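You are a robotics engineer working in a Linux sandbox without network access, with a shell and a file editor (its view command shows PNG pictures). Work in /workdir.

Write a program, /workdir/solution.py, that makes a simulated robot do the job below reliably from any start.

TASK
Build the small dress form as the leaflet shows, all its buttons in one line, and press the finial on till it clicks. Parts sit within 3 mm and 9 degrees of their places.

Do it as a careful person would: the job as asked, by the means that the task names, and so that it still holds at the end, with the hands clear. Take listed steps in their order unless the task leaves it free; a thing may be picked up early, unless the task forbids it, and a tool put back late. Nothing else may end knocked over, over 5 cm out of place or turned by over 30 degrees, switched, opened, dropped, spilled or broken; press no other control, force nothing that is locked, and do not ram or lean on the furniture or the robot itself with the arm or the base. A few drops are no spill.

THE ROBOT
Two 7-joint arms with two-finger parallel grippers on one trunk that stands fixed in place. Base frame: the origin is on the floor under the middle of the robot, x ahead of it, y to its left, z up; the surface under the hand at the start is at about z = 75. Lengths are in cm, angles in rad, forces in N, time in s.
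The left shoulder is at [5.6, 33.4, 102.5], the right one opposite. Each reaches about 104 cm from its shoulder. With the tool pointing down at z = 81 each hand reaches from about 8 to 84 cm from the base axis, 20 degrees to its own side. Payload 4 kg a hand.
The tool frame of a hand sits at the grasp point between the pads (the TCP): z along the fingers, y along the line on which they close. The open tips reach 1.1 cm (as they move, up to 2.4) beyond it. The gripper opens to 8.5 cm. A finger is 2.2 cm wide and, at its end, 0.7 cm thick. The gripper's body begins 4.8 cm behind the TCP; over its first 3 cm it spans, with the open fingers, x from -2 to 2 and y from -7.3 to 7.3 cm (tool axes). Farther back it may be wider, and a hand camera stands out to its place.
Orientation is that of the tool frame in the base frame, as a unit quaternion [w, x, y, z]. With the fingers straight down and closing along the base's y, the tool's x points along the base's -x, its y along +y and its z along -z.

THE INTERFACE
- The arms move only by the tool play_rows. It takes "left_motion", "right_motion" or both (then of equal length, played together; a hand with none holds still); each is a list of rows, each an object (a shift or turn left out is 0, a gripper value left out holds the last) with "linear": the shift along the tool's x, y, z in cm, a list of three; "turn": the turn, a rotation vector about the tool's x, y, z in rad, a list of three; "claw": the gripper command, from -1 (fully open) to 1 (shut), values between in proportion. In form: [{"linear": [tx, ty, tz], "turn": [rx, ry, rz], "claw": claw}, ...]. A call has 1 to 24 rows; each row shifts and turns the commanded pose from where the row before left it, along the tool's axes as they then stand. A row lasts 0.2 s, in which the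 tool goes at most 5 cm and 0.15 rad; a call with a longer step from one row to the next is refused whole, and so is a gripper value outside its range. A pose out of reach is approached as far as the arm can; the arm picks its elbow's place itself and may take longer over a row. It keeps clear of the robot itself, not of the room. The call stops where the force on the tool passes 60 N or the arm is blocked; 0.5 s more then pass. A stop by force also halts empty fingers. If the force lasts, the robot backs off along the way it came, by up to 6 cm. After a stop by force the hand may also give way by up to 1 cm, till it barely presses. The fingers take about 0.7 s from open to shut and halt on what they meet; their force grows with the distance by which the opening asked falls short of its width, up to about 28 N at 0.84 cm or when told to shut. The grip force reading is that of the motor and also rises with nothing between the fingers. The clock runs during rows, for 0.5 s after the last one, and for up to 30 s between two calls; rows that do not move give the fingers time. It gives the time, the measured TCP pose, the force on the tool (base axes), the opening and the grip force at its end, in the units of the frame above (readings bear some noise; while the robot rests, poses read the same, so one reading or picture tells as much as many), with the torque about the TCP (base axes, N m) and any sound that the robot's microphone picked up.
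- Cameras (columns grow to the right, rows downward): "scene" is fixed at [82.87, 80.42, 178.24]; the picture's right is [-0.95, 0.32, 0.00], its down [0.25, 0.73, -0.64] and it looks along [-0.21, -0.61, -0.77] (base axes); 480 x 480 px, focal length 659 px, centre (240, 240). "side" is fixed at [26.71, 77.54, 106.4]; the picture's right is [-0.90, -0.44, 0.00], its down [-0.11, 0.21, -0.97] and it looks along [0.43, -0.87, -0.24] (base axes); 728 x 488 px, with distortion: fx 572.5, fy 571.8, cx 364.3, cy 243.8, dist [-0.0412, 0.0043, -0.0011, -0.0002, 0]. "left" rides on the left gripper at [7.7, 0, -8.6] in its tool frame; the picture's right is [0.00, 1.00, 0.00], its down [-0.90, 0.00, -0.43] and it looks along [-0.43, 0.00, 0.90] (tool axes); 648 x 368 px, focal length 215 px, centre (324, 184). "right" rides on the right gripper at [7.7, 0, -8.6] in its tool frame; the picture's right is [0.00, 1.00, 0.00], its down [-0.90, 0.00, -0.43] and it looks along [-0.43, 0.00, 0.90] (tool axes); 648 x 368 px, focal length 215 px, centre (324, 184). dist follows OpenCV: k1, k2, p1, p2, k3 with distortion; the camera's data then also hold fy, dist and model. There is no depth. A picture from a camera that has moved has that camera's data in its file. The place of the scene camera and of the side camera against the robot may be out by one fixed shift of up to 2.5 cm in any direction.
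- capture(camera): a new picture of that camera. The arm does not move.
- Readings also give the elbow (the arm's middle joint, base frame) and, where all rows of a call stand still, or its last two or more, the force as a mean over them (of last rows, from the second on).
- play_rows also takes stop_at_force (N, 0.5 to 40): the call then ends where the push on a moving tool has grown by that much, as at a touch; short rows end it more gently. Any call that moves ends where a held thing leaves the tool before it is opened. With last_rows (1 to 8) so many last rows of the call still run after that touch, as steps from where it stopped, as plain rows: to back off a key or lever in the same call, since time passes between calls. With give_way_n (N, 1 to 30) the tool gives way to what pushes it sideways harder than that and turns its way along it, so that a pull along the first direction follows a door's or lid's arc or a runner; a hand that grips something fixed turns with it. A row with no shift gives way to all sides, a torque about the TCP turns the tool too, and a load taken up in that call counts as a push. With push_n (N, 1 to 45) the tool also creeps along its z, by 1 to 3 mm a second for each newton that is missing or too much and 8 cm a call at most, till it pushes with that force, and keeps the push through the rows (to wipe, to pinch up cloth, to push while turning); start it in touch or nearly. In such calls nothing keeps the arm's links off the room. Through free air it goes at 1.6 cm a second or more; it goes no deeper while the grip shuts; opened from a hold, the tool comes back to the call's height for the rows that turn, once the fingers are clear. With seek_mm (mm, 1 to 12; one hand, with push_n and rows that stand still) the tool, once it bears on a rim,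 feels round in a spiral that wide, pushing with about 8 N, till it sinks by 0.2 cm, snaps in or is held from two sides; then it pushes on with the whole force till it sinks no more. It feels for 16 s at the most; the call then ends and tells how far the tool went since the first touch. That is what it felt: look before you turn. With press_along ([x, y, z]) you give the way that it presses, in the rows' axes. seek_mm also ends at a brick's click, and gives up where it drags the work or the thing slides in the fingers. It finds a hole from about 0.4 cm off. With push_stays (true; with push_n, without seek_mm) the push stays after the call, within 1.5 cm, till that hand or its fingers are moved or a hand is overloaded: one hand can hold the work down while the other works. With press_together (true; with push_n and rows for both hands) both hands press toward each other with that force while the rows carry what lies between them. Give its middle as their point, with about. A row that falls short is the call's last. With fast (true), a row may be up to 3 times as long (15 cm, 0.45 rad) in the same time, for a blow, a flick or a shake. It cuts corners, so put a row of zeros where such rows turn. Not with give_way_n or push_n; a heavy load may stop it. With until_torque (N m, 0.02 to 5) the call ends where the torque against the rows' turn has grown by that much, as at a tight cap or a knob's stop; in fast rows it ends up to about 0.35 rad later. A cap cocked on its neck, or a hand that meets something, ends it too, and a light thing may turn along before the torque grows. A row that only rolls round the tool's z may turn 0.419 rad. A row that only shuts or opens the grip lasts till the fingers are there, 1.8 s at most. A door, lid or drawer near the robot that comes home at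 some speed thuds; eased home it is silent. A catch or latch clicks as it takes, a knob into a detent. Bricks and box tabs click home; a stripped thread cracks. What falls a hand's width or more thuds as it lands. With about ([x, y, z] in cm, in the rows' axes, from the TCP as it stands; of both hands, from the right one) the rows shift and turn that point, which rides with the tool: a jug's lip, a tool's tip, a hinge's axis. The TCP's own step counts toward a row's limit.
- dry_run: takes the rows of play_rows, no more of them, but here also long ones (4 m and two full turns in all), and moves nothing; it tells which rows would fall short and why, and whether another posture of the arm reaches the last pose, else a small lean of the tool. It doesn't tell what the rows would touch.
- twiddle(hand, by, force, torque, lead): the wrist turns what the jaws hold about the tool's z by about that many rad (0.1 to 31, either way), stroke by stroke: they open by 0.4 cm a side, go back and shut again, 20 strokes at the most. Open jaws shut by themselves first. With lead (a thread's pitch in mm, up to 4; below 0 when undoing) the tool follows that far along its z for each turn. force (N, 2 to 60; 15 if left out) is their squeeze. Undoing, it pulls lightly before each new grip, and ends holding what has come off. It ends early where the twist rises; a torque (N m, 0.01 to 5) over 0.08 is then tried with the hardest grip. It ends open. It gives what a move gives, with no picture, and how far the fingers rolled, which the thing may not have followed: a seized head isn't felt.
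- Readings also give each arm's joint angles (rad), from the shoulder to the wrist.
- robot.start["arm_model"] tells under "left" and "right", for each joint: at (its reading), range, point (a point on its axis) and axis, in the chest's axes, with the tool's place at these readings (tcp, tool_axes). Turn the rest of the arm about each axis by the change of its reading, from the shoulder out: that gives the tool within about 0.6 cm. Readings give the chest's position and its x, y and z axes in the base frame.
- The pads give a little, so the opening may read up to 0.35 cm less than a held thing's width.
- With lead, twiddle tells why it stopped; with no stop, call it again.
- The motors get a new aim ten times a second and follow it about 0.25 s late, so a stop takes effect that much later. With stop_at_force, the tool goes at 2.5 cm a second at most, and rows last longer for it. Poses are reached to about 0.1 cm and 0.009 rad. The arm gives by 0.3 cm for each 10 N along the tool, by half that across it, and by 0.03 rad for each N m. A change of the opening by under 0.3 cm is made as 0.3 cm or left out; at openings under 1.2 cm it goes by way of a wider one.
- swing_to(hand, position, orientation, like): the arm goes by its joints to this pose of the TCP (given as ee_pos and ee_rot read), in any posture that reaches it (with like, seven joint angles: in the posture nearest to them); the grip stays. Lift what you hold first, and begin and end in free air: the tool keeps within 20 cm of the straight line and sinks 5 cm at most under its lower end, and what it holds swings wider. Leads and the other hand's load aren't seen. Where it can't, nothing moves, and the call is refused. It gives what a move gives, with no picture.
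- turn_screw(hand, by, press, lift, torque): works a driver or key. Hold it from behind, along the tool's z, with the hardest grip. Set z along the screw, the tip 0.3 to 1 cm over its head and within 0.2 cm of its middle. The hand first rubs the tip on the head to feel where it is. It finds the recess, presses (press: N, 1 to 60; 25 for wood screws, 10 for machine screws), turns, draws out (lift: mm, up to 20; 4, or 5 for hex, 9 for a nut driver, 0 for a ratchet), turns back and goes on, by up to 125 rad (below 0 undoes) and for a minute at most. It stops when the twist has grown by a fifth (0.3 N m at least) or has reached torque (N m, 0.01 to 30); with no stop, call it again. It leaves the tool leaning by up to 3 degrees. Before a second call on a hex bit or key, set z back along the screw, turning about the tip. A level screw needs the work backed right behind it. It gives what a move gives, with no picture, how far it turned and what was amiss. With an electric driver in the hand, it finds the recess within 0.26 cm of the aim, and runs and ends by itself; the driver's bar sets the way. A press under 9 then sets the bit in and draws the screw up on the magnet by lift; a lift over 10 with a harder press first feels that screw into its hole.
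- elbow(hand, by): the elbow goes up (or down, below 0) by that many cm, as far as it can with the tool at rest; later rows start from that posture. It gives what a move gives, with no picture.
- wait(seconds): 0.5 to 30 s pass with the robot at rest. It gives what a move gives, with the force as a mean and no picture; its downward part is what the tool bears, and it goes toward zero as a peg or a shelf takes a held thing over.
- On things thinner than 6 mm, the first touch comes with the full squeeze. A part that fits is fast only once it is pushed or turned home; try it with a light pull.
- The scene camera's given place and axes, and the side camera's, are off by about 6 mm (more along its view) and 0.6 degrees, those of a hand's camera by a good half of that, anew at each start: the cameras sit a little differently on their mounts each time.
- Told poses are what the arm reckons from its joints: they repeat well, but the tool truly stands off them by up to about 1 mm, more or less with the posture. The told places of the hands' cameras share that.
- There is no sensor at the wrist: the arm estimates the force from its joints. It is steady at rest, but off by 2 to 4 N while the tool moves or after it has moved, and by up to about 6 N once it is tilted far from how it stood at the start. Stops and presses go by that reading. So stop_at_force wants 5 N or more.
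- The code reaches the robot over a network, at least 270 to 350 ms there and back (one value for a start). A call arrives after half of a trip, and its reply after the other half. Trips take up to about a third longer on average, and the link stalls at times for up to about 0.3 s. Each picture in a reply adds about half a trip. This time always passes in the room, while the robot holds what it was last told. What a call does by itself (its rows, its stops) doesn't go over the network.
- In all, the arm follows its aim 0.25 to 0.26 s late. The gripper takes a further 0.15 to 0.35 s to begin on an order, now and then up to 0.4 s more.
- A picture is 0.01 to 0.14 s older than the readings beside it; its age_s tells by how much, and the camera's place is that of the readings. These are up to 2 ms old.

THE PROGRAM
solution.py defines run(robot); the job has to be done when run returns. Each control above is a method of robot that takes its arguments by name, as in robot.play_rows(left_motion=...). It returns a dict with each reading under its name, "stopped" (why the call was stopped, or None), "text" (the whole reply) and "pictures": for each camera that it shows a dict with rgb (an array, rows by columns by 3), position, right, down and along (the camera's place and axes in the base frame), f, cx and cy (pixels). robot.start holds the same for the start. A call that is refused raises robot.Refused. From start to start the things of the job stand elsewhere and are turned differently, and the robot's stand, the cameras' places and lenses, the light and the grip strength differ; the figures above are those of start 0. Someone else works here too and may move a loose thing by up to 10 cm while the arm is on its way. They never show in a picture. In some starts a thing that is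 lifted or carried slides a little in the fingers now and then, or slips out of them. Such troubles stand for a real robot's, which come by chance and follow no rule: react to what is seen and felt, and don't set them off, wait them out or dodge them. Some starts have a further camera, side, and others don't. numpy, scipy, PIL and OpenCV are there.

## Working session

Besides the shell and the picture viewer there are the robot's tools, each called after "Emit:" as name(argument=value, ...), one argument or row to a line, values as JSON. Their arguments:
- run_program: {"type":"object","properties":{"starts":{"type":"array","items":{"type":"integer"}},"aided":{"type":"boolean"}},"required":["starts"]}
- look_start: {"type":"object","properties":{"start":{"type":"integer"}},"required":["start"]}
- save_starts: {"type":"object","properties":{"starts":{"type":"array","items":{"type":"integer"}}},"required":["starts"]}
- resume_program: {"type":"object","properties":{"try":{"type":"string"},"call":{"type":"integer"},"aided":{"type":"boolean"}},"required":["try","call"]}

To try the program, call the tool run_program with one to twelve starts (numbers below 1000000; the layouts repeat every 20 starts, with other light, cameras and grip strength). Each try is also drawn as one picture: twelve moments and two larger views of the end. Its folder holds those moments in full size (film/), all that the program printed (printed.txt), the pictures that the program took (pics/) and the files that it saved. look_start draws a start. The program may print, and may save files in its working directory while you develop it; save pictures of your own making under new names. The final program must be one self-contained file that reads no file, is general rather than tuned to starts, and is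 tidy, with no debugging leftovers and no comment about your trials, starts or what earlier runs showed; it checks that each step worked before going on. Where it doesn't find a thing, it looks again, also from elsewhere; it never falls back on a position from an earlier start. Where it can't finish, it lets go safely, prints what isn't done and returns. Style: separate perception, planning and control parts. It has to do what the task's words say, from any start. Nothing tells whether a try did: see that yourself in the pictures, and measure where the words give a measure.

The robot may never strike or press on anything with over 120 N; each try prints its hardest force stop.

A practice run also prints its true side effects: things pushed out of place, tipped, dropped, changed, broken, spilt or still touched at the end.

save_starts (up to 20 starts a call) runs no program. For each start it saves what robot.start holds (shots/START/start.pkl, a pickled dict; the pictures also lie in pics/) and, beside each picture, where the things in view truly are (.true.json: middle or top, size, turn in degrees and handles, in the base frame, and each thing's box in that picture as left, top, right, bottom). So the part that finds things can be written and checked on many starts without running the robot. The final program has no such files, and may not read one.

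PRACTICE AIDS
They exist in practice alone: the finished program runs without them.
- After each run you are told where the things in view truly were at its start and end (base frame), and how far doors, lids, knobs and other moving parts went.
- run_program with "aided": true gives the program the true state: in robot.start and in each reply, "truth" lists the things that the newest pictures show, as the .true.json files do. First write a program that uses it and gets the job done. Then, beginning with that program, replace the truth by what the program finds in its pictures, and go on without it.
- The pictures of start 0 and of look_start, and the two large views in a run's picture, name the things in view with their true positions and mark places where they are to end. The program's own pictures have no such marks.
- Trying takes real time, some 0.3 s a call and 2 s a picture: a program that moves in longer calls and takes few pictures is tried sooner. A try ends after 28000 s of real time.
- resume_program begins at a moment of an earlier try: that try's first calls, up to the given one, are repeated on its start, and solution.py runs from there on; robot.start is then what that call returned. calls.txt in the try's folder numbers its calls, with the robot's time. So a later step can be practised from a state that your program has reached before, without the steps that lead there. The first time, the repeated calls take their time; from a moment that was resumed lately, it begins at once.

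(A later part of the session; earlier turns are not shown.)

```bash
cd /workdir && cat src/00_head.py src/10_shapes.py src/20_geometry.py src/30_camera.py
```

```text
import itertools
import re
from collections import Counter
from contextlib import contextmanager, suppress
from dataclasses import dataclass, field, replace
from functools import cached_property, lru_cache, partial
from operator import itemgetter

import cv2
import numpy as np
from scipy import ndimage
from scipy.optimize import least_squares
from scipy.spatial.distance import cdist
from scipy.spatial.transform import Rotation

TABLE = 75.0


# ======================================================================================
# What the parts, the stand and the hand look like.
# ======================================================================================

def oval(z, length, width=None, offset=0.0):
    """A level ring of points with these half axes, its middle `offset` along y."""
    angles = np.linspace(0, 2 * np.pi, 48, endpoint=False)
    return np.column_stack([length * np.cos(angles), offset + (width or length) * np.sin(angles),
                            np.full(len(angles), z)])


def oblong(z, length, width):
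    return np.array([[length, width, z], [-length, width, z], [-length, -width, z], [length, -width, z]])


@dataclass(frozen=True, eq=False)
class Part:
    """A part in its own frame: the origin is at the foot of its hole, and a slice's button faces -y.

    A part that has fallen over is a Part of its own, which names the one that it `is_really`.
    """

    name: str
    colour: tuple
    sections: tuple
    keyed: bool = False
    dark_button: bool = False
    mirror: bool = False
    rim: bool = True
    bored: bool = True
    held_from: float = 0.2
    on_side: bool = False
    is_really: "Part" = None

    @cached_property
    def rings(self):
        rings = np.array([oval(*section) for section in self.sections])
        if self.on_side:
            rings = rings[..., ::-1] * [1, 1, -1] + [-rings[..., 2].max() / 2, 0.0, rings[..., 0].max()]
        return rings

    @cached_property
    def points(self):
        return np.vstack(self.rings)

    @cached_property
    def height(self):
        return self.points[:, 2].max()

    @property
    def radius(self):
        return np.abs(self.points[:, :2]).max()

    @property
    def oblong(self):
        """Whether it matters how the part is turned on the table."""
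        return self.keyed or self.on_side

    @property
    def upright(self):
        return self.is_really or self

    @cached_property
    def fallen(self):
        """The ways in which the part may lie after a fall: on its head, or on its side with its top toward x."""
        reverse = tuple((self.height - z, *outline) for z, *outline in self.sections[::-1])
        on_head = replace(self, sections=reverse, rim=True, is_really=self)
        on_side = replace(self, on_side=True, rim=False, bored=False, mirror=False, is_really=self)
        ways = [(on_head, self.bored and not self.mirror), (on_side, not self.keyed and self.height > self.radius / 2)]
        return [way for way, possible in ways if possible]


def plain_slice(name, colour, bottom, top):
    return Part(name + " slice", colour, ((0.0, *bottom), (1.6, *top)), keyed=True)


# The leaflet's order, from the foot up.
PARTS = [
    Part("turned column", (178, 149, 98), ((0.0, 1.52), (1.2, 1.67), (1.6, 1.72), (2.0, 1.67), (3.2, 1.41)),
         held_from=0.6),
    Part("hip disc", (207, 205, 197), ((0.0, 2.75), (0.9, 2.75)), mirror=True),
    plain_slice("blue", (75, 104, 152), (4.28, 2.78, 0.0), (4.40, 2.85, 0.0)),
    plain_slice("yellow", (200, 186, 101), (4.41, 2.86, 0.0), (4.01, 2.61, 0.0)),
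    plain_slice("green", (97, 130, 78), (4.03, 2.62, 0.0), (3.28, 2.23, 0.0)),
    plain_slice("pink", (197, 164, 164), (3.29, 2.24, 0.0), (2.97, 2.08, 0.0)),
    plain_slice("purple", (133, 93, 139), (2.95, 2.06, 0.0), (3.49, 2.49, -0.3)),
    plain_slice("orange", (191, 137, 71), (3.46, 2.46, -0.3), (3.97, 2.83, -0.6)),
    plain_slice("teal", (103, 169, 165), (3.99, 2.85, -0.6), (4.20, 2.38, -0.2)),
    plain_slice("red", (169, 67, 61), (4.20, 2.40, -0.2), (4.50, 1.87, 0.0)),
    Part("shoulder slice", (202, 195, 170), ((0.0, 4.52, 1.91), (0.92, 4.52, 1.83), (2.1, 1.61, 1.31)),
         keyed=True, dark_button=True, rim=False),
    Part("neck piece", (194, 186, 163), ((0.0, 1.31), (1.4, 1.17))),
    Part("neck ring", (197, 175, 74), ((0.0, 1.53), (0.9, 1.53)), mirror=True),
    Part("finial", (163, 126, 77), ((0.0, 1.14), (1.75, 1.22), (2.3, 0.84), (2.7, 0.28)),
         rim=False, bored=False, held_from=0.5),
]
FINIAL = PARTS[-1]
SLOT, BORE = (0.617, 0.367), 0.7

# The stand's frame is at the tip of its rod, with x along the rod's wide side.
TIP = TABLE + 24.5
FOOT = Part("foot", (155, 154, 145), ((0.0, 6.03), (0.78, 6.03)), rim=False, bored=False)
HUB = Part("hub", FOOT.colour, ((0.0, 4.0), (2.0, 4.0)))
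BARE_ROD = Part("rod", FOOT.colour, ((0.0, 0.7), (TIP - TABLE, 0.7)))
ROD, PIN = (0.6, 0.345), 0.235


def seat_of(part):
    """The height at which the part's underside belongs."""
    return TABLE + 2.0 + sum(below.height for below in PARTS[:PARTS.index(part)])


def fingertip(opening):
    """How far the fingertips reach beyond the tool's point at this opening."""
    return np.sqrt(5.715 ** 2 - (opening / 2 - 0.49) ** 2) - 3.22


def finger_solids(opening):
    """The fingers and the palm as convex clouds of corner points, in the tool's frame."""
    half, tip = opening / 2, fingertip(opening)
    knuckle = max(6.4, half + 3.1)
    pad = [(half, tip), (half + 0.75, tip), (half + 1.5, tip - 3.8), (half, tip - 3.8)]
    links = [(half, tip - 3.8), (half + 1.6, tip - 3.3), (half + 3.1, tip - 4.6), (knuckle, -6.0),
             (knuckle, -9.0), (0.5, -9.0), (0.5, -7.0)]
    palm = [(0.0, -4.8), (3.0, -4.8), (3.8, -8.0), (0.0, -8.0)]
    return [np.array([(x, side * y, z) for y, z in profile for x in (-depth, depth)])
            for profile, depth in ((pad, 1.1), (links, 2.0), (palm, 2.0)) for side in (-1, 1)]


def hand_solids(opening):
    """The whole hand up to the wrist: fingers, body, cameras and the box on its back."""
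    boxes = [((3.0, 9.7), (-2.3, 2.3), (-12.0, -7.0)), ((3.0, 7.5), (-4.7, 4.7), (-19.0, -13.0)),
             ((-6.0, -3.0), (-2.5, 2.5), (-11.5, -7.5))]
    body = np.vstack([oval(-7.5, 4.2)[::6], oval(-36.0, 5.0)[::6]])
    return finger_solids(opening) + [np.array(list(itertools.product(*box))) for box in boxes] + [body]


def filled(solids):
    """Points about a centimetre apart on the edges of convex solids and across them."""
    points = np.vstack([np.linspace(a, b, int(np.linalg.norm(b - a)) + 2)
                        for solid in solids for a, b in itertools.combinations(solid, 2)])
    return points[np.unique(np.round(points / [0.7, 0.7, 0.9]), axis=0, return_index=True)[1]]


@lru_cache(maxsize=None)
def hand_points(opening):
    return filled(hand_solids(opening))


# ======================================================================================
# Geometry. A pose is a 4 x 4 matrix; lengths are in cm and angles in rad.
# ======================================================================================

UP = np.array([0.0, 0.0, 1.0])
FINGERS_DOWN = np.diag([-1.0, 1.0, -1.0])


def wrap(angle):
    return (angle + np.pi) % (2 * np.pi) - np.pi


def unit(vectors):
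    return vectors / np.maximum(np.linalg.norm(vectors, axis=-1, keepdims=True), 1e-12)


def heading(yaw):
    return np.array([np.cos(yaw), np.sin(yaw), 0.0])


def rotation(vector):
    return cv2.Rodrigues(np.asarray(vector, float))[0]


def rotation_vector(matrix):
    return Rotation.from_matrix(matrix).as_rotvec()


def make_pose(position, axes=np.eye(3)):
    pose = np.eye(4)
    pose[:3, :3], pose[:3, 3] = axes, position
    return pose


def upright(x, y, z, yaw=0.0):
    return make_pose([x, y, z], rotation(yaw * UP))


def hand_axes(yaw, lean=0.0):
    """Tool axes with the wrist leaning toward `yaw` and the camera on the upper side."""
    return rotation(yaw * UP) @ rotation([0.0, lean, 0.0]) @ FINGERS_DOWN


def shifted(pose, shift):
    return make_pose(pose[:3, 3] + shift, pose[:3, :3])


def at_height(pose, z):
    return shifted(pose, (z - pose[2, 3]) * UP)


def nudged(pose, step):
    """The pose moved by a shift (first three values) and a turn (last three) in its own axes."""
    return pose @ make_pose(step[:3], rotation(step[3:]))


def transform(pose, points):
    return points @ pose[:3, :3].T + pose[:3, 3]


def yaw_of(pose):
    return np.arctan2(pose[1, 0] - pose[0, 1], pose[0, 0] + pose[1, 1])


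def tilt_of(pose):
    return np.arccos(np.clip(pose[2, 2], -1.0, 1.0))


def gap_between(a, b):
    """Distance and angle between two poses."""
    return (np.linalg.norm(a[:3, 3] - b[:3, 3]),
            np.linalg.norm(rotation_vector(a[:3, :3].T @ b[:3, :3])))


def interpolate(start, waypoints, step, turn):
    """Poses along straight lines through the waypoints, at most `step` and `turn` apart."""
    poses = []
    for goal in waypoints:
        shift = goal[:3, 3] - start[:3, 3]
        spin = rotation_vector(start[:3, :3].T @ goal[:3, :3])
        count = int(np.ceil(max(np.linalg.norm(shift) / step, np.linalg.norm(spin) / turn, 1)))
        poses += [make_pose(start[:3, 3] + share * shift, start[:3, :3] @ rotation(share * spin))
                  for share in np.arange(1, count + 1) / count]
        start = goal
    return poses


CELL = 0.3
GRID = np.stack(np.meshgrid(np.arange(25, 105, CELL), np.arange(-66, 66, CELL), indexing="ij"), -1)


def cells(points):
    """Row and column of the grid's cell under each point."""
    index = np.round((points[..., :2] - GRID[0, 0]) / CELL).astype(int)
    return tuple(np.moveaxis(np.clip(index, 0, np.array(GRID.shape[:2]) - 1), -1, 0))


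# ======================================================================================
# Perception: cameras, finding the parts, and fitting their outlines.
# ======================================================================================

class View:
    """A picture from a hand's camera. `mount` corrects the camera's told place."""

    def __init__(self, picture, tool, opening, mount=np.eye(4)):
        self.rgb = np.ascontiguousarray(picture["rgb"])
        self.smooth = cv2.GaussianBlur(self.rgb.astype(np.float32), (0, 0), 0.6)
        axes = np.column_stack([picture["right"], picture["down"], picture["along"]])
        self.told = make_pose(picture["position"], Rotation.from_matrix(axes).as_matrix())
        self.focal = picture["f"]
        self.centre = np.array([picture["cx"], picture["cy"]]) - 0.5
        self.tool, self.opening, self.mount = tool, opening, mount

    @property
    def pose(self):
        return self.told @ self.mount

    def project(self, points):
        pose = self.pose
        local = (points - pose[:3, 3]) @ pose[:3, :3]
        return self.centre + self.focal * local[..., :2] / np.maximum(local[..., 2:], 0.5)

    def rays(self, pixels):
        flat = (np.asarray(pixels, float) - self.centre) / self.focal
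        return unit(np.concatenate([flat, np.ones_like(flat[..., :1])], -1) @ self.pose[:3, :3].T)

    def cover(self, solids, margin=2):
        """A mask of the pixels that these convex clouds of points cover."""
        mask = np.zeros(self.rgb.shape[:2], np.uint8)
        for solid in solids:
            hull = cv2.convexHull(np.round(self.project(solid)).astype(np.int32))
            cv2.fillConvexPoly(mask, hull, 1)
        return cv2.dilate(mask, np.ones((2 * margin + 1,) * 2, np.uint8)) > 0

    @cached_property
    def fingers(self):
        return self.cover([transform(self.tool, solid) for solid in finger_solids(self.opening)], 4)

    def sample(self, image, pixels):
        """The image's values at pixels that are given as a two-dimensional array of places."""
        return cv2.remap(image, pixels.astype(np.float32), None, cv2.INTER_LINEAR,
                         borderMode=cv2.BORDER_REPLICATE)

    def shows(self, pixels, hidden):
        """Which of the pixels lie in the picture and outside the mask `hidden`."""
        column, row = np.moveaxis(np.round(pixels).astype(int), -1, 0)
        rows, columns = hidden.shape
        inside = (column > 1) & (column < columns - 2) & (row > 1) & (row < rows - 2)
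        return inside & ~hidden[np.clip(row, 0, rows - 1), np.clip(column, 0, columns - 1)]

    def on_level(self, pixels, z):
        """Where the pixels' rays meet the level plane at height z."""
        rays, eye = self.rays(pixels), self.pose[:3, 3]
        return eye + rays * (z - eye[2]) / np.minimum(rays[..., 2:], -1e-3)


def match_features(views):
    """For each pair of views: the two views and the pixels at which they show the same features."""
    sift = cv2.SIFT_create(2500, contrastThreshold=0.015)
    features = []
    for view in views:
        grey = cv2.resize(cv2.cvtColor(view.rgb, cv2.COLOR_RGB2GRAY), None, fx=2, fy=2,
                          interpolation=cv2.INTER_CUBIC)
        points, descriptors = sift.detectAndCompute(grey, None)
        if len(points) > 2:
            features.append((view, (np.array([point.pt for point in points]) - 0.75) / 2, descriptors))
    pairs = []
    for (first, here, these), (second, there, those) in itertools.combinations(features, 2):
        nearest = cv2.BFMatcher().knnMatch(these, those, k=2)
        good = np.array([(a.queryIdx, a.trainIdx) for a, b in nearest if a.distance < 0.75 * b.distance], int)
        if len(good):
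            pairs.append((first, here[good[:, 0]], second, there[good[:, 1]]))
    return pairs


def ray_misses(first, here, second, there):
    """How far, in pixels, the two rays of each match pass by each other."""
    a, b = first.rays(here), second.rays(there)
    base = unit(second.pose[:3, 3] - first.pose[:3, 3])
    lever = np.hypot(*(np.linalg.norm(np.cross(base, ray), axis=1) for ray in (a, b)))
    return first.focal * (np.cross(a, b) @ base) / lever


def calibrate(views, pairs):
    """Find the camera's true place on its mount, and correct the views by it."""

    def misses(step):
        for view in views:
            view.mount = nudged(np.eye(4), step)
        return np.concatenate([ray_misses(*pair) for pair in pairs])

    step, spread = np.zeros(6), np.array([0.35, 0.35, 0.35, 0.006, 0.006, 0.006])
    for gate, scale in ((10.0, 2.0), (3.0, 0.6), (1.2, 0.3)):
        close = np.abs(misses(step)) < gate
        step = least_squares(lambda s: np.r_[misses(s)[close], 0.3 * s / spread], step, loss="cauchy",
                             f_scale=scale, x_scale=spread).x
    misses(step)
    return views[0].mount


def triangulate(pairs):
    """The places of the matched features."""
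    points = []
    for first, here, second, there in pairs:
        a, b = first.rays(here), second.rays(there)
        normal = np.cross(a, b)
        sine = np.linalg.norm(normal, axis=1)
        depth = np.sum(np.cross(second.pose[:3, 3] - first.pose[:3, 3], b) * normal, 1) / np.maximum(sine, 0.01) ** 2
        sound = (np.abs(ray_misses(first, here, second, there)) < 1.0) & (sine > 0.15) & (depth > 8)
        points.append((first.pose[:3, 3] + depth[:, None] * a)[sound])
    return np.vstack(points)
```

```bash
cd /workdir && cat src/32_fit.py src/33_find.py
```

```text
def silhouette(view, pose, rings):
    """The segments, as pairs of points, that bound the picture of a convex stack of rings."""
    points = np.vstack(rings)
    hull = cv2.convexHull(view.project(transform(pose, points)).astype(np.float32), returnPoints=False).ravel()
    return np.stack([points[hull], points[np.roll(hull, -1)]], 1)


def loop(ring):
    return np.stack([ring, np.roll(ring, -1, 0)], 1)


def edge_points(view, pose, segments, hidden, spacing=2.0):
    """Points spread along the segments' pictures, with their pixels and the normals there."""
    ends = view.project(transform(pose, segments))
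    run = ends[:, 1] - ends[:, 0]
    lengths = np.maximum(np.linalg.norm(run, axis=1), 1e-6)
    total = np.cumsum(lengths)
    marks = np.arange(spacing / 2, total[-1], max(spacing, total[-1] / 400))
    index = np.searchsorted(total, marks)
    share = 1 - (total[index] - marks) / lengths[index]
    points = segments[index, 0] + share[:, None] * (segments[index, 1] - segments[index, 0])
    pixels = view.project(transform(pose, points))
    normals = (run / lengths[:, None])[index] @ [[0, -1], [1, 0]]
    off_corner = (lengths[index] < 8) | (np.minimum(share, 1 - share) * lengths[index] > 1.5)
    keep = view.shows(pixels, hidden) & off_corner
    return points[keep], pixels[keep], normals[keep]


def search_edges(view, pixels, normals, reach):
    """How far along each normal the picture has an edge, and that edge's contrast."""
    offsets = np.arange(-reach - 1.0, reach + 1.01, 0.5)
    lines = pixels[:, None] + offsets[:, None] * normals[:, None]
    along = (normals @ [[0, 1], [-1, 0]])[:, None]
    profile = sum(view.sample(view.smooth, lines + side * along) for side in (-1, 0, 1)) / 3
    slope = np.linalg.norm(profile[:, 2:] - profile[:, :-2], axis=2)
    before, middle, after = slope[:, :-2], slope[:, 1:-1], slope[:, 2:]
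    peaks = np.where((middle >= before) & (middle >= after), middle, 0.0)
    best = np.argmax(np.sqrt(peaks) * np.exp(-0.5 * (offsets[2:-2] / reach) ** 2), axis=1)
    before, middle, after, peaks = (array[np.arange(len(best)), best] for array in (before, middle, after, peaks))
    fraction = (after - before) / np.maximum(2 * (2 * middle - before - after), 1e-6)
    return offsets[2:-2][best] + 0.5 * np.clip(fraction, -0.5, 0.5), peaks


@dataclass
class Fit:
    pose: np.ndarray
    match: float
    count: int


def fit_outline(edges, pose, views, freedom, reaches=(6, 4, 2.5, 1.5, 1.5), hidden=None, carried=None):
    """Move a model until its edges lie on those in the views.

    `edges(view, pose)` gives the model's visible segments and `freedom` how far it is likely to be
    from `pose` along and about its own axes. `carried` tells how it has moved from view to view.
    """
    hidden = hidden or [view.fingers for view in views]
    carried = carried or [np.eye(4)] * len(views)
    stiffness = 1 / np.maximum(freedom, 1e-6) ** 2
    moved, match, count = np.zeros(6), 0.0, 0
    for reach in reaches:
        rows = []
        for view, mask, motion in zip(views, hidden, carried):
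            seen = motion @ pose
            points, pixels, normals = edge_points(view, seen, edges(view, seen), mask)
            if len(points):
                slopes = [np.sum((view.project(transform(nudged(seen, 1e-3 * step), points)) - pixels) * normals, 1)
                          for step in np.eye(6)]
                rows.append(np.column_stack([1e3 * np.transpose(slopes), *search_edges(view, pixels, normals, reach)]))
        if not rows:
            return Fit(pose, 0.0, 0)
        rows = np.vstack(rows)
        slopes, offsets, contrast = rows[:, :6], rows[:, 6], rows[:, 7]
        step = np.zeros(6)
        for scale in np.geomspace(reach / 1.5, reach / 5, 5):
            misses = offsets - slopes @ step
            weights = np.clip((contrast - 3) / 15, 0, 1) / (1 + (misses / scale) ** 2) ** 2
            weighted = slopes.T * weights
            step = np.linalg.solve(weighted @ slopes + np.diag(stiffness), weighted @ offsets - stiffness * moved)
        pose, moved = nudged(pose, step), moved + step
        match, count = np.mean((np.abs(offsets - slopes @ step) < 0.7) & (contrast > 4)), len(rows)
    return Fit(pose, match, count)


def part_edges(part, view, pose):
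    """The edges of a part that show in a view. A mirror-like wall shows none of its own."""
    segments = []
    if not part.mirror:
        outline = silhouette(view, pose, part.rings)
        on_rim = np.all(outline[:, :, 2] == part.height, axis=1) & part.rim
        segments.append(outline[~on_rim])
    if part.rim:
        segments.append(loop(part.rings[-1]))
    if part.bored:
        segments.append(loop(oblong(part.height, *SLOT) if part.keyed else oval(part.height, BORE)))
    return np.vstack(segments)


def tone(rgb):
    """Two hues and a brightness, each in units of how much it varies with light and camera."""
    red, green, blue = np.moveaxis(np.log(np.asarray(rgb, np.float32) + 8), -1, 0)
    return np.stack([(red - green) / 0.12, (blue - green) / 0.16, (red + green + blue) / 0.9], -1)


def likeness(rgb, colour):
    return np.exp(-0.5 * np.sum((tone(rgb) - tone(colour)) ** 2, -1))


def colour_map(views, colour, level):
    """How much each cell of the grid, taken to lie at this level, looks like the colour."""
    points = np.dstack([GRID, np.broadcast_to(level, GRID.shape[:2])]).astype(np.float32)
    total, weights = np.zeros(GRID.shape[:2]), np.full(GRID.shape[:2], 1e-9)
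    for view in views:
        pixels = view.project(points)
        weight = view.shows(pixels, view.fingers) / np.sum((points - view.pose[:3, 3]) ** 2, -1) ** 2
        total += weight * likeness(view.sample(view.smooth, pixels), colour)
        weights += weight
    return total / weights


def disc(radius, hole=-1.0):
    """A round or ring-shaped kernel for the grid."""
    steps = CELL * np.arange(-round(radius / CELL), round(radius / CELL) + 1)
    distance = np.hypot(*np.meshgrid(steps, steps))
    return np.uint8((distance < radius + CELL / 2) & (distance > hole))


def blobs(part, views, allowed, count=6):
    """Poses at which a patch of the part's colour and size stands out, the clearest first."""
    level = colour_map(views, part.colour, TABLE + part.height * (1.0 if part.rim else 0.7))
    width = np.ptp(part.rings[-1 if part.rim else 0][:, 1]) / 2
    inner, outer = disc(width - 0.15, BORE if part.bored else -1.0), disc(part.radius + 1.5, part.radius + 0.5)
    score = cv2.filter2D(level, -1, inner / inner.sum()) - 1.5 * cv2.filter2D(level, -1, outer / outer.sum())
    score = np.where(allowed, score, 0.0)
    for _ in range(count):
        peak = np.unravel_index(np.argmax(score), score.shape)
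        if score[peak] < 0.03:
            return
        near = np.linalg.norm(GRID - GRID[peak], axis=2) < part.radius + 0.6
        score[near] = 0.0
        middle = np.average(GRID[near], 0, level[near] ** 2)
        spread = np.cov(GRID[near].T, aweights=level[near] ** 2)
        yield upright(*middle, TABLE, 0.5 * np.arctan2(2 * spread[0, 1], spread[0, 0] - spread[1, 1]))


def nearest_views(views, point, count=5):
    showing = [view for view in views if view.shows(view.project(point), view.fingers)]
    return sorted(showing, key=lambda view: np.linalg.norm(view.pose[:3, 3] - point))[:count]


def fit_lying(part, pose, views, reaches=(8, 5, 3, 2, 1.5)):
    """Fit a part that stands on the table."""
    freedom = np.array([1.0, 1.0, 0.03, 0.0, 0.0, 0.3 * part.oblong])
    return fit_outline(partial(part_edges, part), pose, views, freedom, reaches)


def resemblance(part, fit, views, mounted=False):
    """From 0 to 1: how well the outline, the colour and the hole bear out a fitted pose."""
    face = oval(part.height, 0.2) if part.on_side else part.rings[-1]
    inner = oval(part.height, BORE if part.bored else 0.3)
    spots = transform(fit.pose, np.vstack([(face + inner) / 2, [0.0, 0.0, part.height]]))
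    colour, hole = [], []
    for view in views:
        pixels = view.project(spots)
        shown = view.shows(pixels, view.fingers)
        if shown[-1] and shown.mean() > 0.5:
            samples = view.sample(view.smooth, pixels[None])[0][shown]
            colour.append(np.mean(likeness(samples[:-1], part.colour)))
            hole.append(np.clip(4 * (0.85 - samples[-1].sum() / np.median(samples[:-1].sum(1) + 1)), 0, 1))
    if not colour:
        return 0.0
    hole_fits = 1.0 if mounted or part is FOOT else np.mean(hole) if part.bored else 0.6 - np.mean(hole)
    return fit.match * np.mean(colour) ** 0.3 * (0.5 + 0.5 * hole_fits)


def find_near(part, expected, views):
    """The best fit of a part that should stand at about this pose, with its resemblance."""
    starts = [expected] + [shifted(expected, 0.5 * heading(yaw)) for yaw in np.arange(4) * np.pi / 2]
    fits = [fit_lying(part, start, views, (12, 8, 5, 3, 2, 1.5)) for start in starts]
    return max(((resemblance(part, fit, views), fit) for fit in fits), key=itemgetter(0))


def button_votes(part, pose, views):
    """The views that show a button where this pose puts it, less those that show a bare wall there."""
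    bottom, top = part.rings[:2]
    wall = (bottom + top)[[36, 34, 38]] / 2
    share = 0.75 / abs(wall[1, 0])
    wall = wall[0] + (wall - wall[0]) * [share, share ** 2, 0.0] - [0.0, 0.12, 0.0]
    normal = pose[:3, :3] @ unit(np.cross([1.0, 0.0, 0.0], top[36] - bottom[36]))
    brighter, least_facing = (-1, 0.2) if part.dark_button else (1, -0.1)
    votes = 0.0
    for view in views:
        sight = view.pose[:3, 3] - transform(pose, wall[0])
        across = np.linspace(-0.2, 0.2, 5)[:, None, None] * unit(np.cross(pose[:3, 0], sight))
        pixels = view.project(transform(pose, wall) + across)
        if unit(sight) @ normal > least_facing and np.linalg.norm(sight) < 55 and view.shows(pixels, view.fingers).all():
            shade = brighter * np.log(view.sample(view.smooth, pixels).min(-1) + 30)
            votes += np.clip(np.max(shade[:, 0] - shade[:, 1:].max(1)) / 0.16 - 1, -1, 1)
    return votes


def half_turned(part, pose):
    """The pose that gives nearly the same outline with the button on the other side."""
    return nudged(pose, [0.0, 2 * part.rings[-1][:, 1].mean(), 0.0, 0.0, 0.0, np.pi])


def facing_of(part, pose, views):
    """The slice's pose with its button on the side where the views have it, and how sure that is."""
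    near = nearest_views(views, pose[:3, 3])
    fits = [fit_lying(part, start, near, (3, 2, 1.5)) for start in (pose, half_turned(part, pose))]
    lopsided = abs(part.points[:, 1].mean()) > 0.01
    scores = [button_votes(part, fit.pose, views) + 15 * lopsided * resemblance(part, fit, near) for fit in fits]
    return fits[np.argmax(scores)].pose, np.ptp(scores)


def sightings(part, views, allowed):
    """Places on the table where the part may be, as (resemblance, pose)."""
    for blob in blobs(part, views, allowed):
        near = nearest_views(views, blob[:3, 3] + UP)
        if near:
            yaws = np.arange(12) * np.pi / 6 if part.on_side else [yaw_of(blob)]
            fits = [fit_lying(part, upright(*blob[:3, 3], yaw), near) for yaw in yaws]
            if part.keyed and fits[0].match > 0.35:
                fits.append(fit_lying(part, half_turned(part, fits[0].pose), near, (3, 2, 1.5)))
            yield max(((resemblance(part, fit, near), fit.pose) for fit in fits), key=itemgetter(0))


def footprint(part, pose, margin=0.0):
    """A mask of the cells under a part."""
    mask = np.zeros(GRID.shape[:2], np.uint8)
    row, column = cells(transform(pose, part.points))
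    cv2.fillConvexPoly(mask, cv2.convexHull(np.column_stack([column, row]).astype(np.int32)), 1)
    return cv2.dilate(mask, disc(margin)) > 0


def find_parts(parts, views):
    """The poses of those parts that the views show. The clearest sightings take their places first."""
    found, allowed = {}, np.ones(GRID.shape[:2], bool)

    def wanted(part):
        return all(part.upright is not other.upright for other in found)

    for least in (0.55, 0.45, 0.35):
        options = [(score, part, pose) for part in filter(wanted, parts)
                   for score, pose in sightings(part, views, allowed)]
        for score, part, pose in sorted(options, key=itemgetter(0), reverse=True):
            if any(p.is_really is part.upright for p in parts) and score>.3: note('    option', part.name, part.is_really is not None, part.on_side, round(score,2), P(pose), TR(part.name))  #DBG
            if score > least and wanted(part) and allowed[cells(pose[:3, 3])]:
                found[part] = pose
                allowed = allowed & ~footprint(part, pose, 0.6)
    return found


def stand_edges(built, view, pose):
    """The edges of the foot, of the bare length of the rod and of the uppermost part on it."""
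    stack = (seat_of(built[-1]) + built[-1].height if built else seat_of(PARTS[0])) - TIP
    base = np.array([0.0, 0.0, TABLE - TIP])
    segments = [silhouette(view, pose, [ring + base for ring in FOOT.rings]),
                silhouette(view, pose, [oval(-1.15, PIN), oval(-0.15, PIN)])]
    if stack < -2.0:
        shoulder = oblong(-1.65, *ROD)
        rod = silhouette(view, pose, [oblong(stack, *ROD), shoulder, oblong(-1.15, 0.25, 0.25)])
        segments.append(rod[(rod[:, 0, 2] != rod[:, 1, 2]) | (rod[:, 0, 2] == shoulder[0, 2])])
        eye = (view.pose[:3, 3] - pose[:3, 3]) @ pose[:3, :3]
        segments.append(loop(shoulder)[unit(loop(shoulder).mean(1) * [1, 1, 0]) @ unit(eye) > 0.15])
        if np.abs(unit(eye[:2])).min() > 0.3:
            segments.append([[[*np.sign(eye[:2]) * ROD, z] for z in (stack, -1.65)]])
    return np.vstack(segments)


def fit_stand(built, pose, views, reaches=(4, 2.5, 1.5, 1.5), turn=0.1, hidden=None):
    freedom = np.array([0.5, 0.5, 0.03, 0.002, 0.002, turn])
    return fit_outline(partial(stand_edges, built), pose, views, freedom, reaches, hidden)


def fit_rod(built, position, views):
    """The stand's pose from close views of its tip. The rod's wide side is known up to half a turn."""
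    fits = [fit_stand(built, upright(*position[:2], TIP, yaw), views, (5, 3, 2, 1.5, 1.5))
            for yaw in np.linspace(0, np.pi, 12, endpoint=False)]
    note('rod fits', sorted([(round(float(f.match),2),round(np.degrees(yaw_of(f.pose))%180)) for f in fits])[::-1][:6])  #DBG
    return fit_stand(built, max(fits, key=lambda fit: fit.match).pose, views, (3,) * 10)


def fit_held(part, expected, yaw, views):
    """Fit a part, in the tool's frame, that is gripped at this yaw. It counts as shifted only on clear evidence."""
    twist = upright(0.0, 0.0, 0.0, 0.0 if part.keyed else yaw)

    def fit(step, freedom):
        return fit_outline(partial(part_edges, part), nudged(expected @ twist, step), views, np.array(freedom),
                           (8, 5, 3, 2, 1.5, 1.5), carried=[view.tool for view in views])

    firm = fit(np.zeros(6), [0.15, 0.08, 0.05, 0.01, 0.015, 0.02 * part.keyed])
    steps = [[slide, 0, 0, 0, pitch, 0] for slide, pitch in ((0, 0), (0, 0.3), (0, -0.3), (0.7, 0), (-0.7, 0))]
    loose = max((fit(step, [0.4, 0.2, 0.25, 0.08, 0.1, 0.05 * part.keyed]) for step in steps), key=lambda fit: fit.match)
    DEBUG['held']=(round(float(firm.match),2),round(float(loose.match),2))  #DBG
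    best = loose if loose.match > firm.match + 1.2 / np.sqrt(firm.count + 1) else firm
    return replace(best, pose=best.pose @ twist.T)


def is_mounted(part, place, views):
    """Whether the views show the part at its place on the rod."""
    freedom = np.array([0.2, 0.2, 0.1, 0.01, 0.01, 0.1 * part.keyed])
    fit = fit_outline(partial(part_edges, part), place, views, freedom, (5, 3, 2, 1.5))
    note('  mounted', D(np.linalg.inv(place) @ fit.pose), round(fit.match,2), round(resemblance(part, fit, views, True),2), TR(part.name), TR('foot'))  #DBG
    score = fit.match * resemblance(part, fit, views, mounted=True)
    return score > (0.1 if part is FINIAL else 0.23) and gap_between(fit.pose, place)[0] < 0.5


def table_colour(views, places):
    """The table's colour among the places where the parts lie."""
    points = np.array([(a + b) / 2 for a, b in itertools.combinations(places, 2)])
    samples = []
    for view in views:
        pixels = view.project(points)
        samples.append(view.sample(view.smooth, pixels[None])[0][view.shows(pixels, view.fingers)])
    return np.median(np.vstack(samples), axis=0)


def table_top(places):
    """A mask of the cells that are surely on the table: those well inside the ring of its things."""
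    row, column = cells(np.array(places))
    mask = np.zeros(GRID.shape[:2], np.uint8)
    cv2.fillConvexPoly(mask, cv2.convexHull(np.column_stack([column, row]).astype(np.int32)), 1)
    return cv2.erode(mask, disc(1.0)) > 0


def flat_surfaces(points):
    """The level or steep planes, as (slope along x, slope along y, height), that many points lie on."""
    chance = np.random.default_rng(0)
    while len(points) >= 25:
        terms = np.column_stack([points[:, :2], np.ones(len(points))])
        trials = [np.linalg.lstsq(terms[three], points[three, 2], rcond=None)[0]
                  for three in chance.integers(len(points), size=(500, 3))]
        trials = [plane for plane in trials if 0.8 < np.hypot(*plane[:2]) < 4]
        trials += [np.array([0.0, 0.0, z]) for z in np.arange(TABLE, TABLE + 30, 0.2)]
        plane = max(trials, key=lambda plane: np.sum(np.abs(terms @ plane - points[:, 2]) < 0.4))
        off = np.abs(terms @ plane - points[:, 2])
        if np.sum(off < 0.5) < 25:
            return
        yield plane, points[off < 0.5]
        points = points[off > 1.5 + np.hypot(*plane[:2])]


def find_clutter(views, points, table_colour):
    """A height map of the other things on the table: the leaning leaflet and the flat books."""
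    heights = np.full(GRID.shape[:2], TABLE)
    surfaces = flat_surfaces(points[(points[:, 2] > TABLE + 3.5) & (points[:, 2] < TABLE + 30)])
    for plane, features in sorted(surfaces, key=lambda surface: -np.hypot(*surface[0][:2])):
        level = np.clip(GRID @ plane[:2] + plane[2], TABLE, TABLE + 30)
        seeds = np.zeros(GRID.shape[:2], np.uint8)
        seeds[cells(features)] = 1
        solid = ((colour_map(views, table_colour, level) < 0.15) & (level > TABLE)
                 & (ndimage.distance_transform_edt(1 - seeds) * CELL < 20)
                 & (cv2.dilate(np.uint8(heights > TABLE), disc(4)) == 0))
        solid = cv2.morphologyEx(cv2.morphologyEx(np.uint8(solid), cv2.MORPH_CLOSE, disc(0.6)), cv2.MORPH_OPEN, np.ones((25, 25)))
        labels, count = ndimage.label(ndimage.binary_fill_holes(solid))
        seeded = np.bincount(labels[cells(features)], minlength=count + 1) >= 4
        heights = np.where(seeded[labels] & (labels > 0), level, heights)
    return heights


@dataclass
class Scene:
    """All that is known of the table."""

    stand: np.ndarray = None
    clutter: np.ndarray = None
    table: np.ndarray = None
    colour: np.ndarray = None
    lying: dict = field(default_factory=dict)
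    built: list = field(default_factory=list)
    dropped: set = field(default_factory=set)

    @property
    def next_part(self):
        """The part to work on: the lowest one that is not on the rod, or else the finial."""
        return PARTS[min(len(self.built), len(PARTS) - 1)]

    def as_it_lies(self, part):
        """The part in the attitude in which it lies on the table, or None if it was not found there."""
        return next((other for other in self.lying if other.upright is part), None)

    def place_of(self, part):
        """Where the part belongs on the rod."""
        return at_height(self.stand, seat_of(part))


def read_table(scene, views, points):
    """Enter what the views show into the scene. True if nothing is missing or in doubt."""
    loose = [part for part in PARTS if part not in scene.built]
    fallen = [way for part in loose if part in scene.dropped for way in part.fallen]
    found = find_parts(loose + fallen + [FOOT], views)
    sure = len(found) > len(loose)
    for part in [part for part in found if part.keyed and not part.is_really]:
        found[part], sureness = facing_of(part, found[part], views)
        sure = sure and sureness > 1.8
        if sureness < 3: note('  sureness', part.name, round(sureness,1))  #DBG
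    if scene.table is None and len(found) > 5:
        places = [pose[:3, 3] for pose in found.values()]
        scene.table, scene.colour = table_top(places), table_colour(views, places)
    if scene.table is not None:
        scene.clutter = find_clutter(views, points, scene.colour)
    if FOOT in found:
        scene.stand = upright(*found.pop(FOOT)[:2, 3], TIP, 0.0 if scene.stand is None else yaw_of(scene.stand))
    scene.lying = found
    return sure
```

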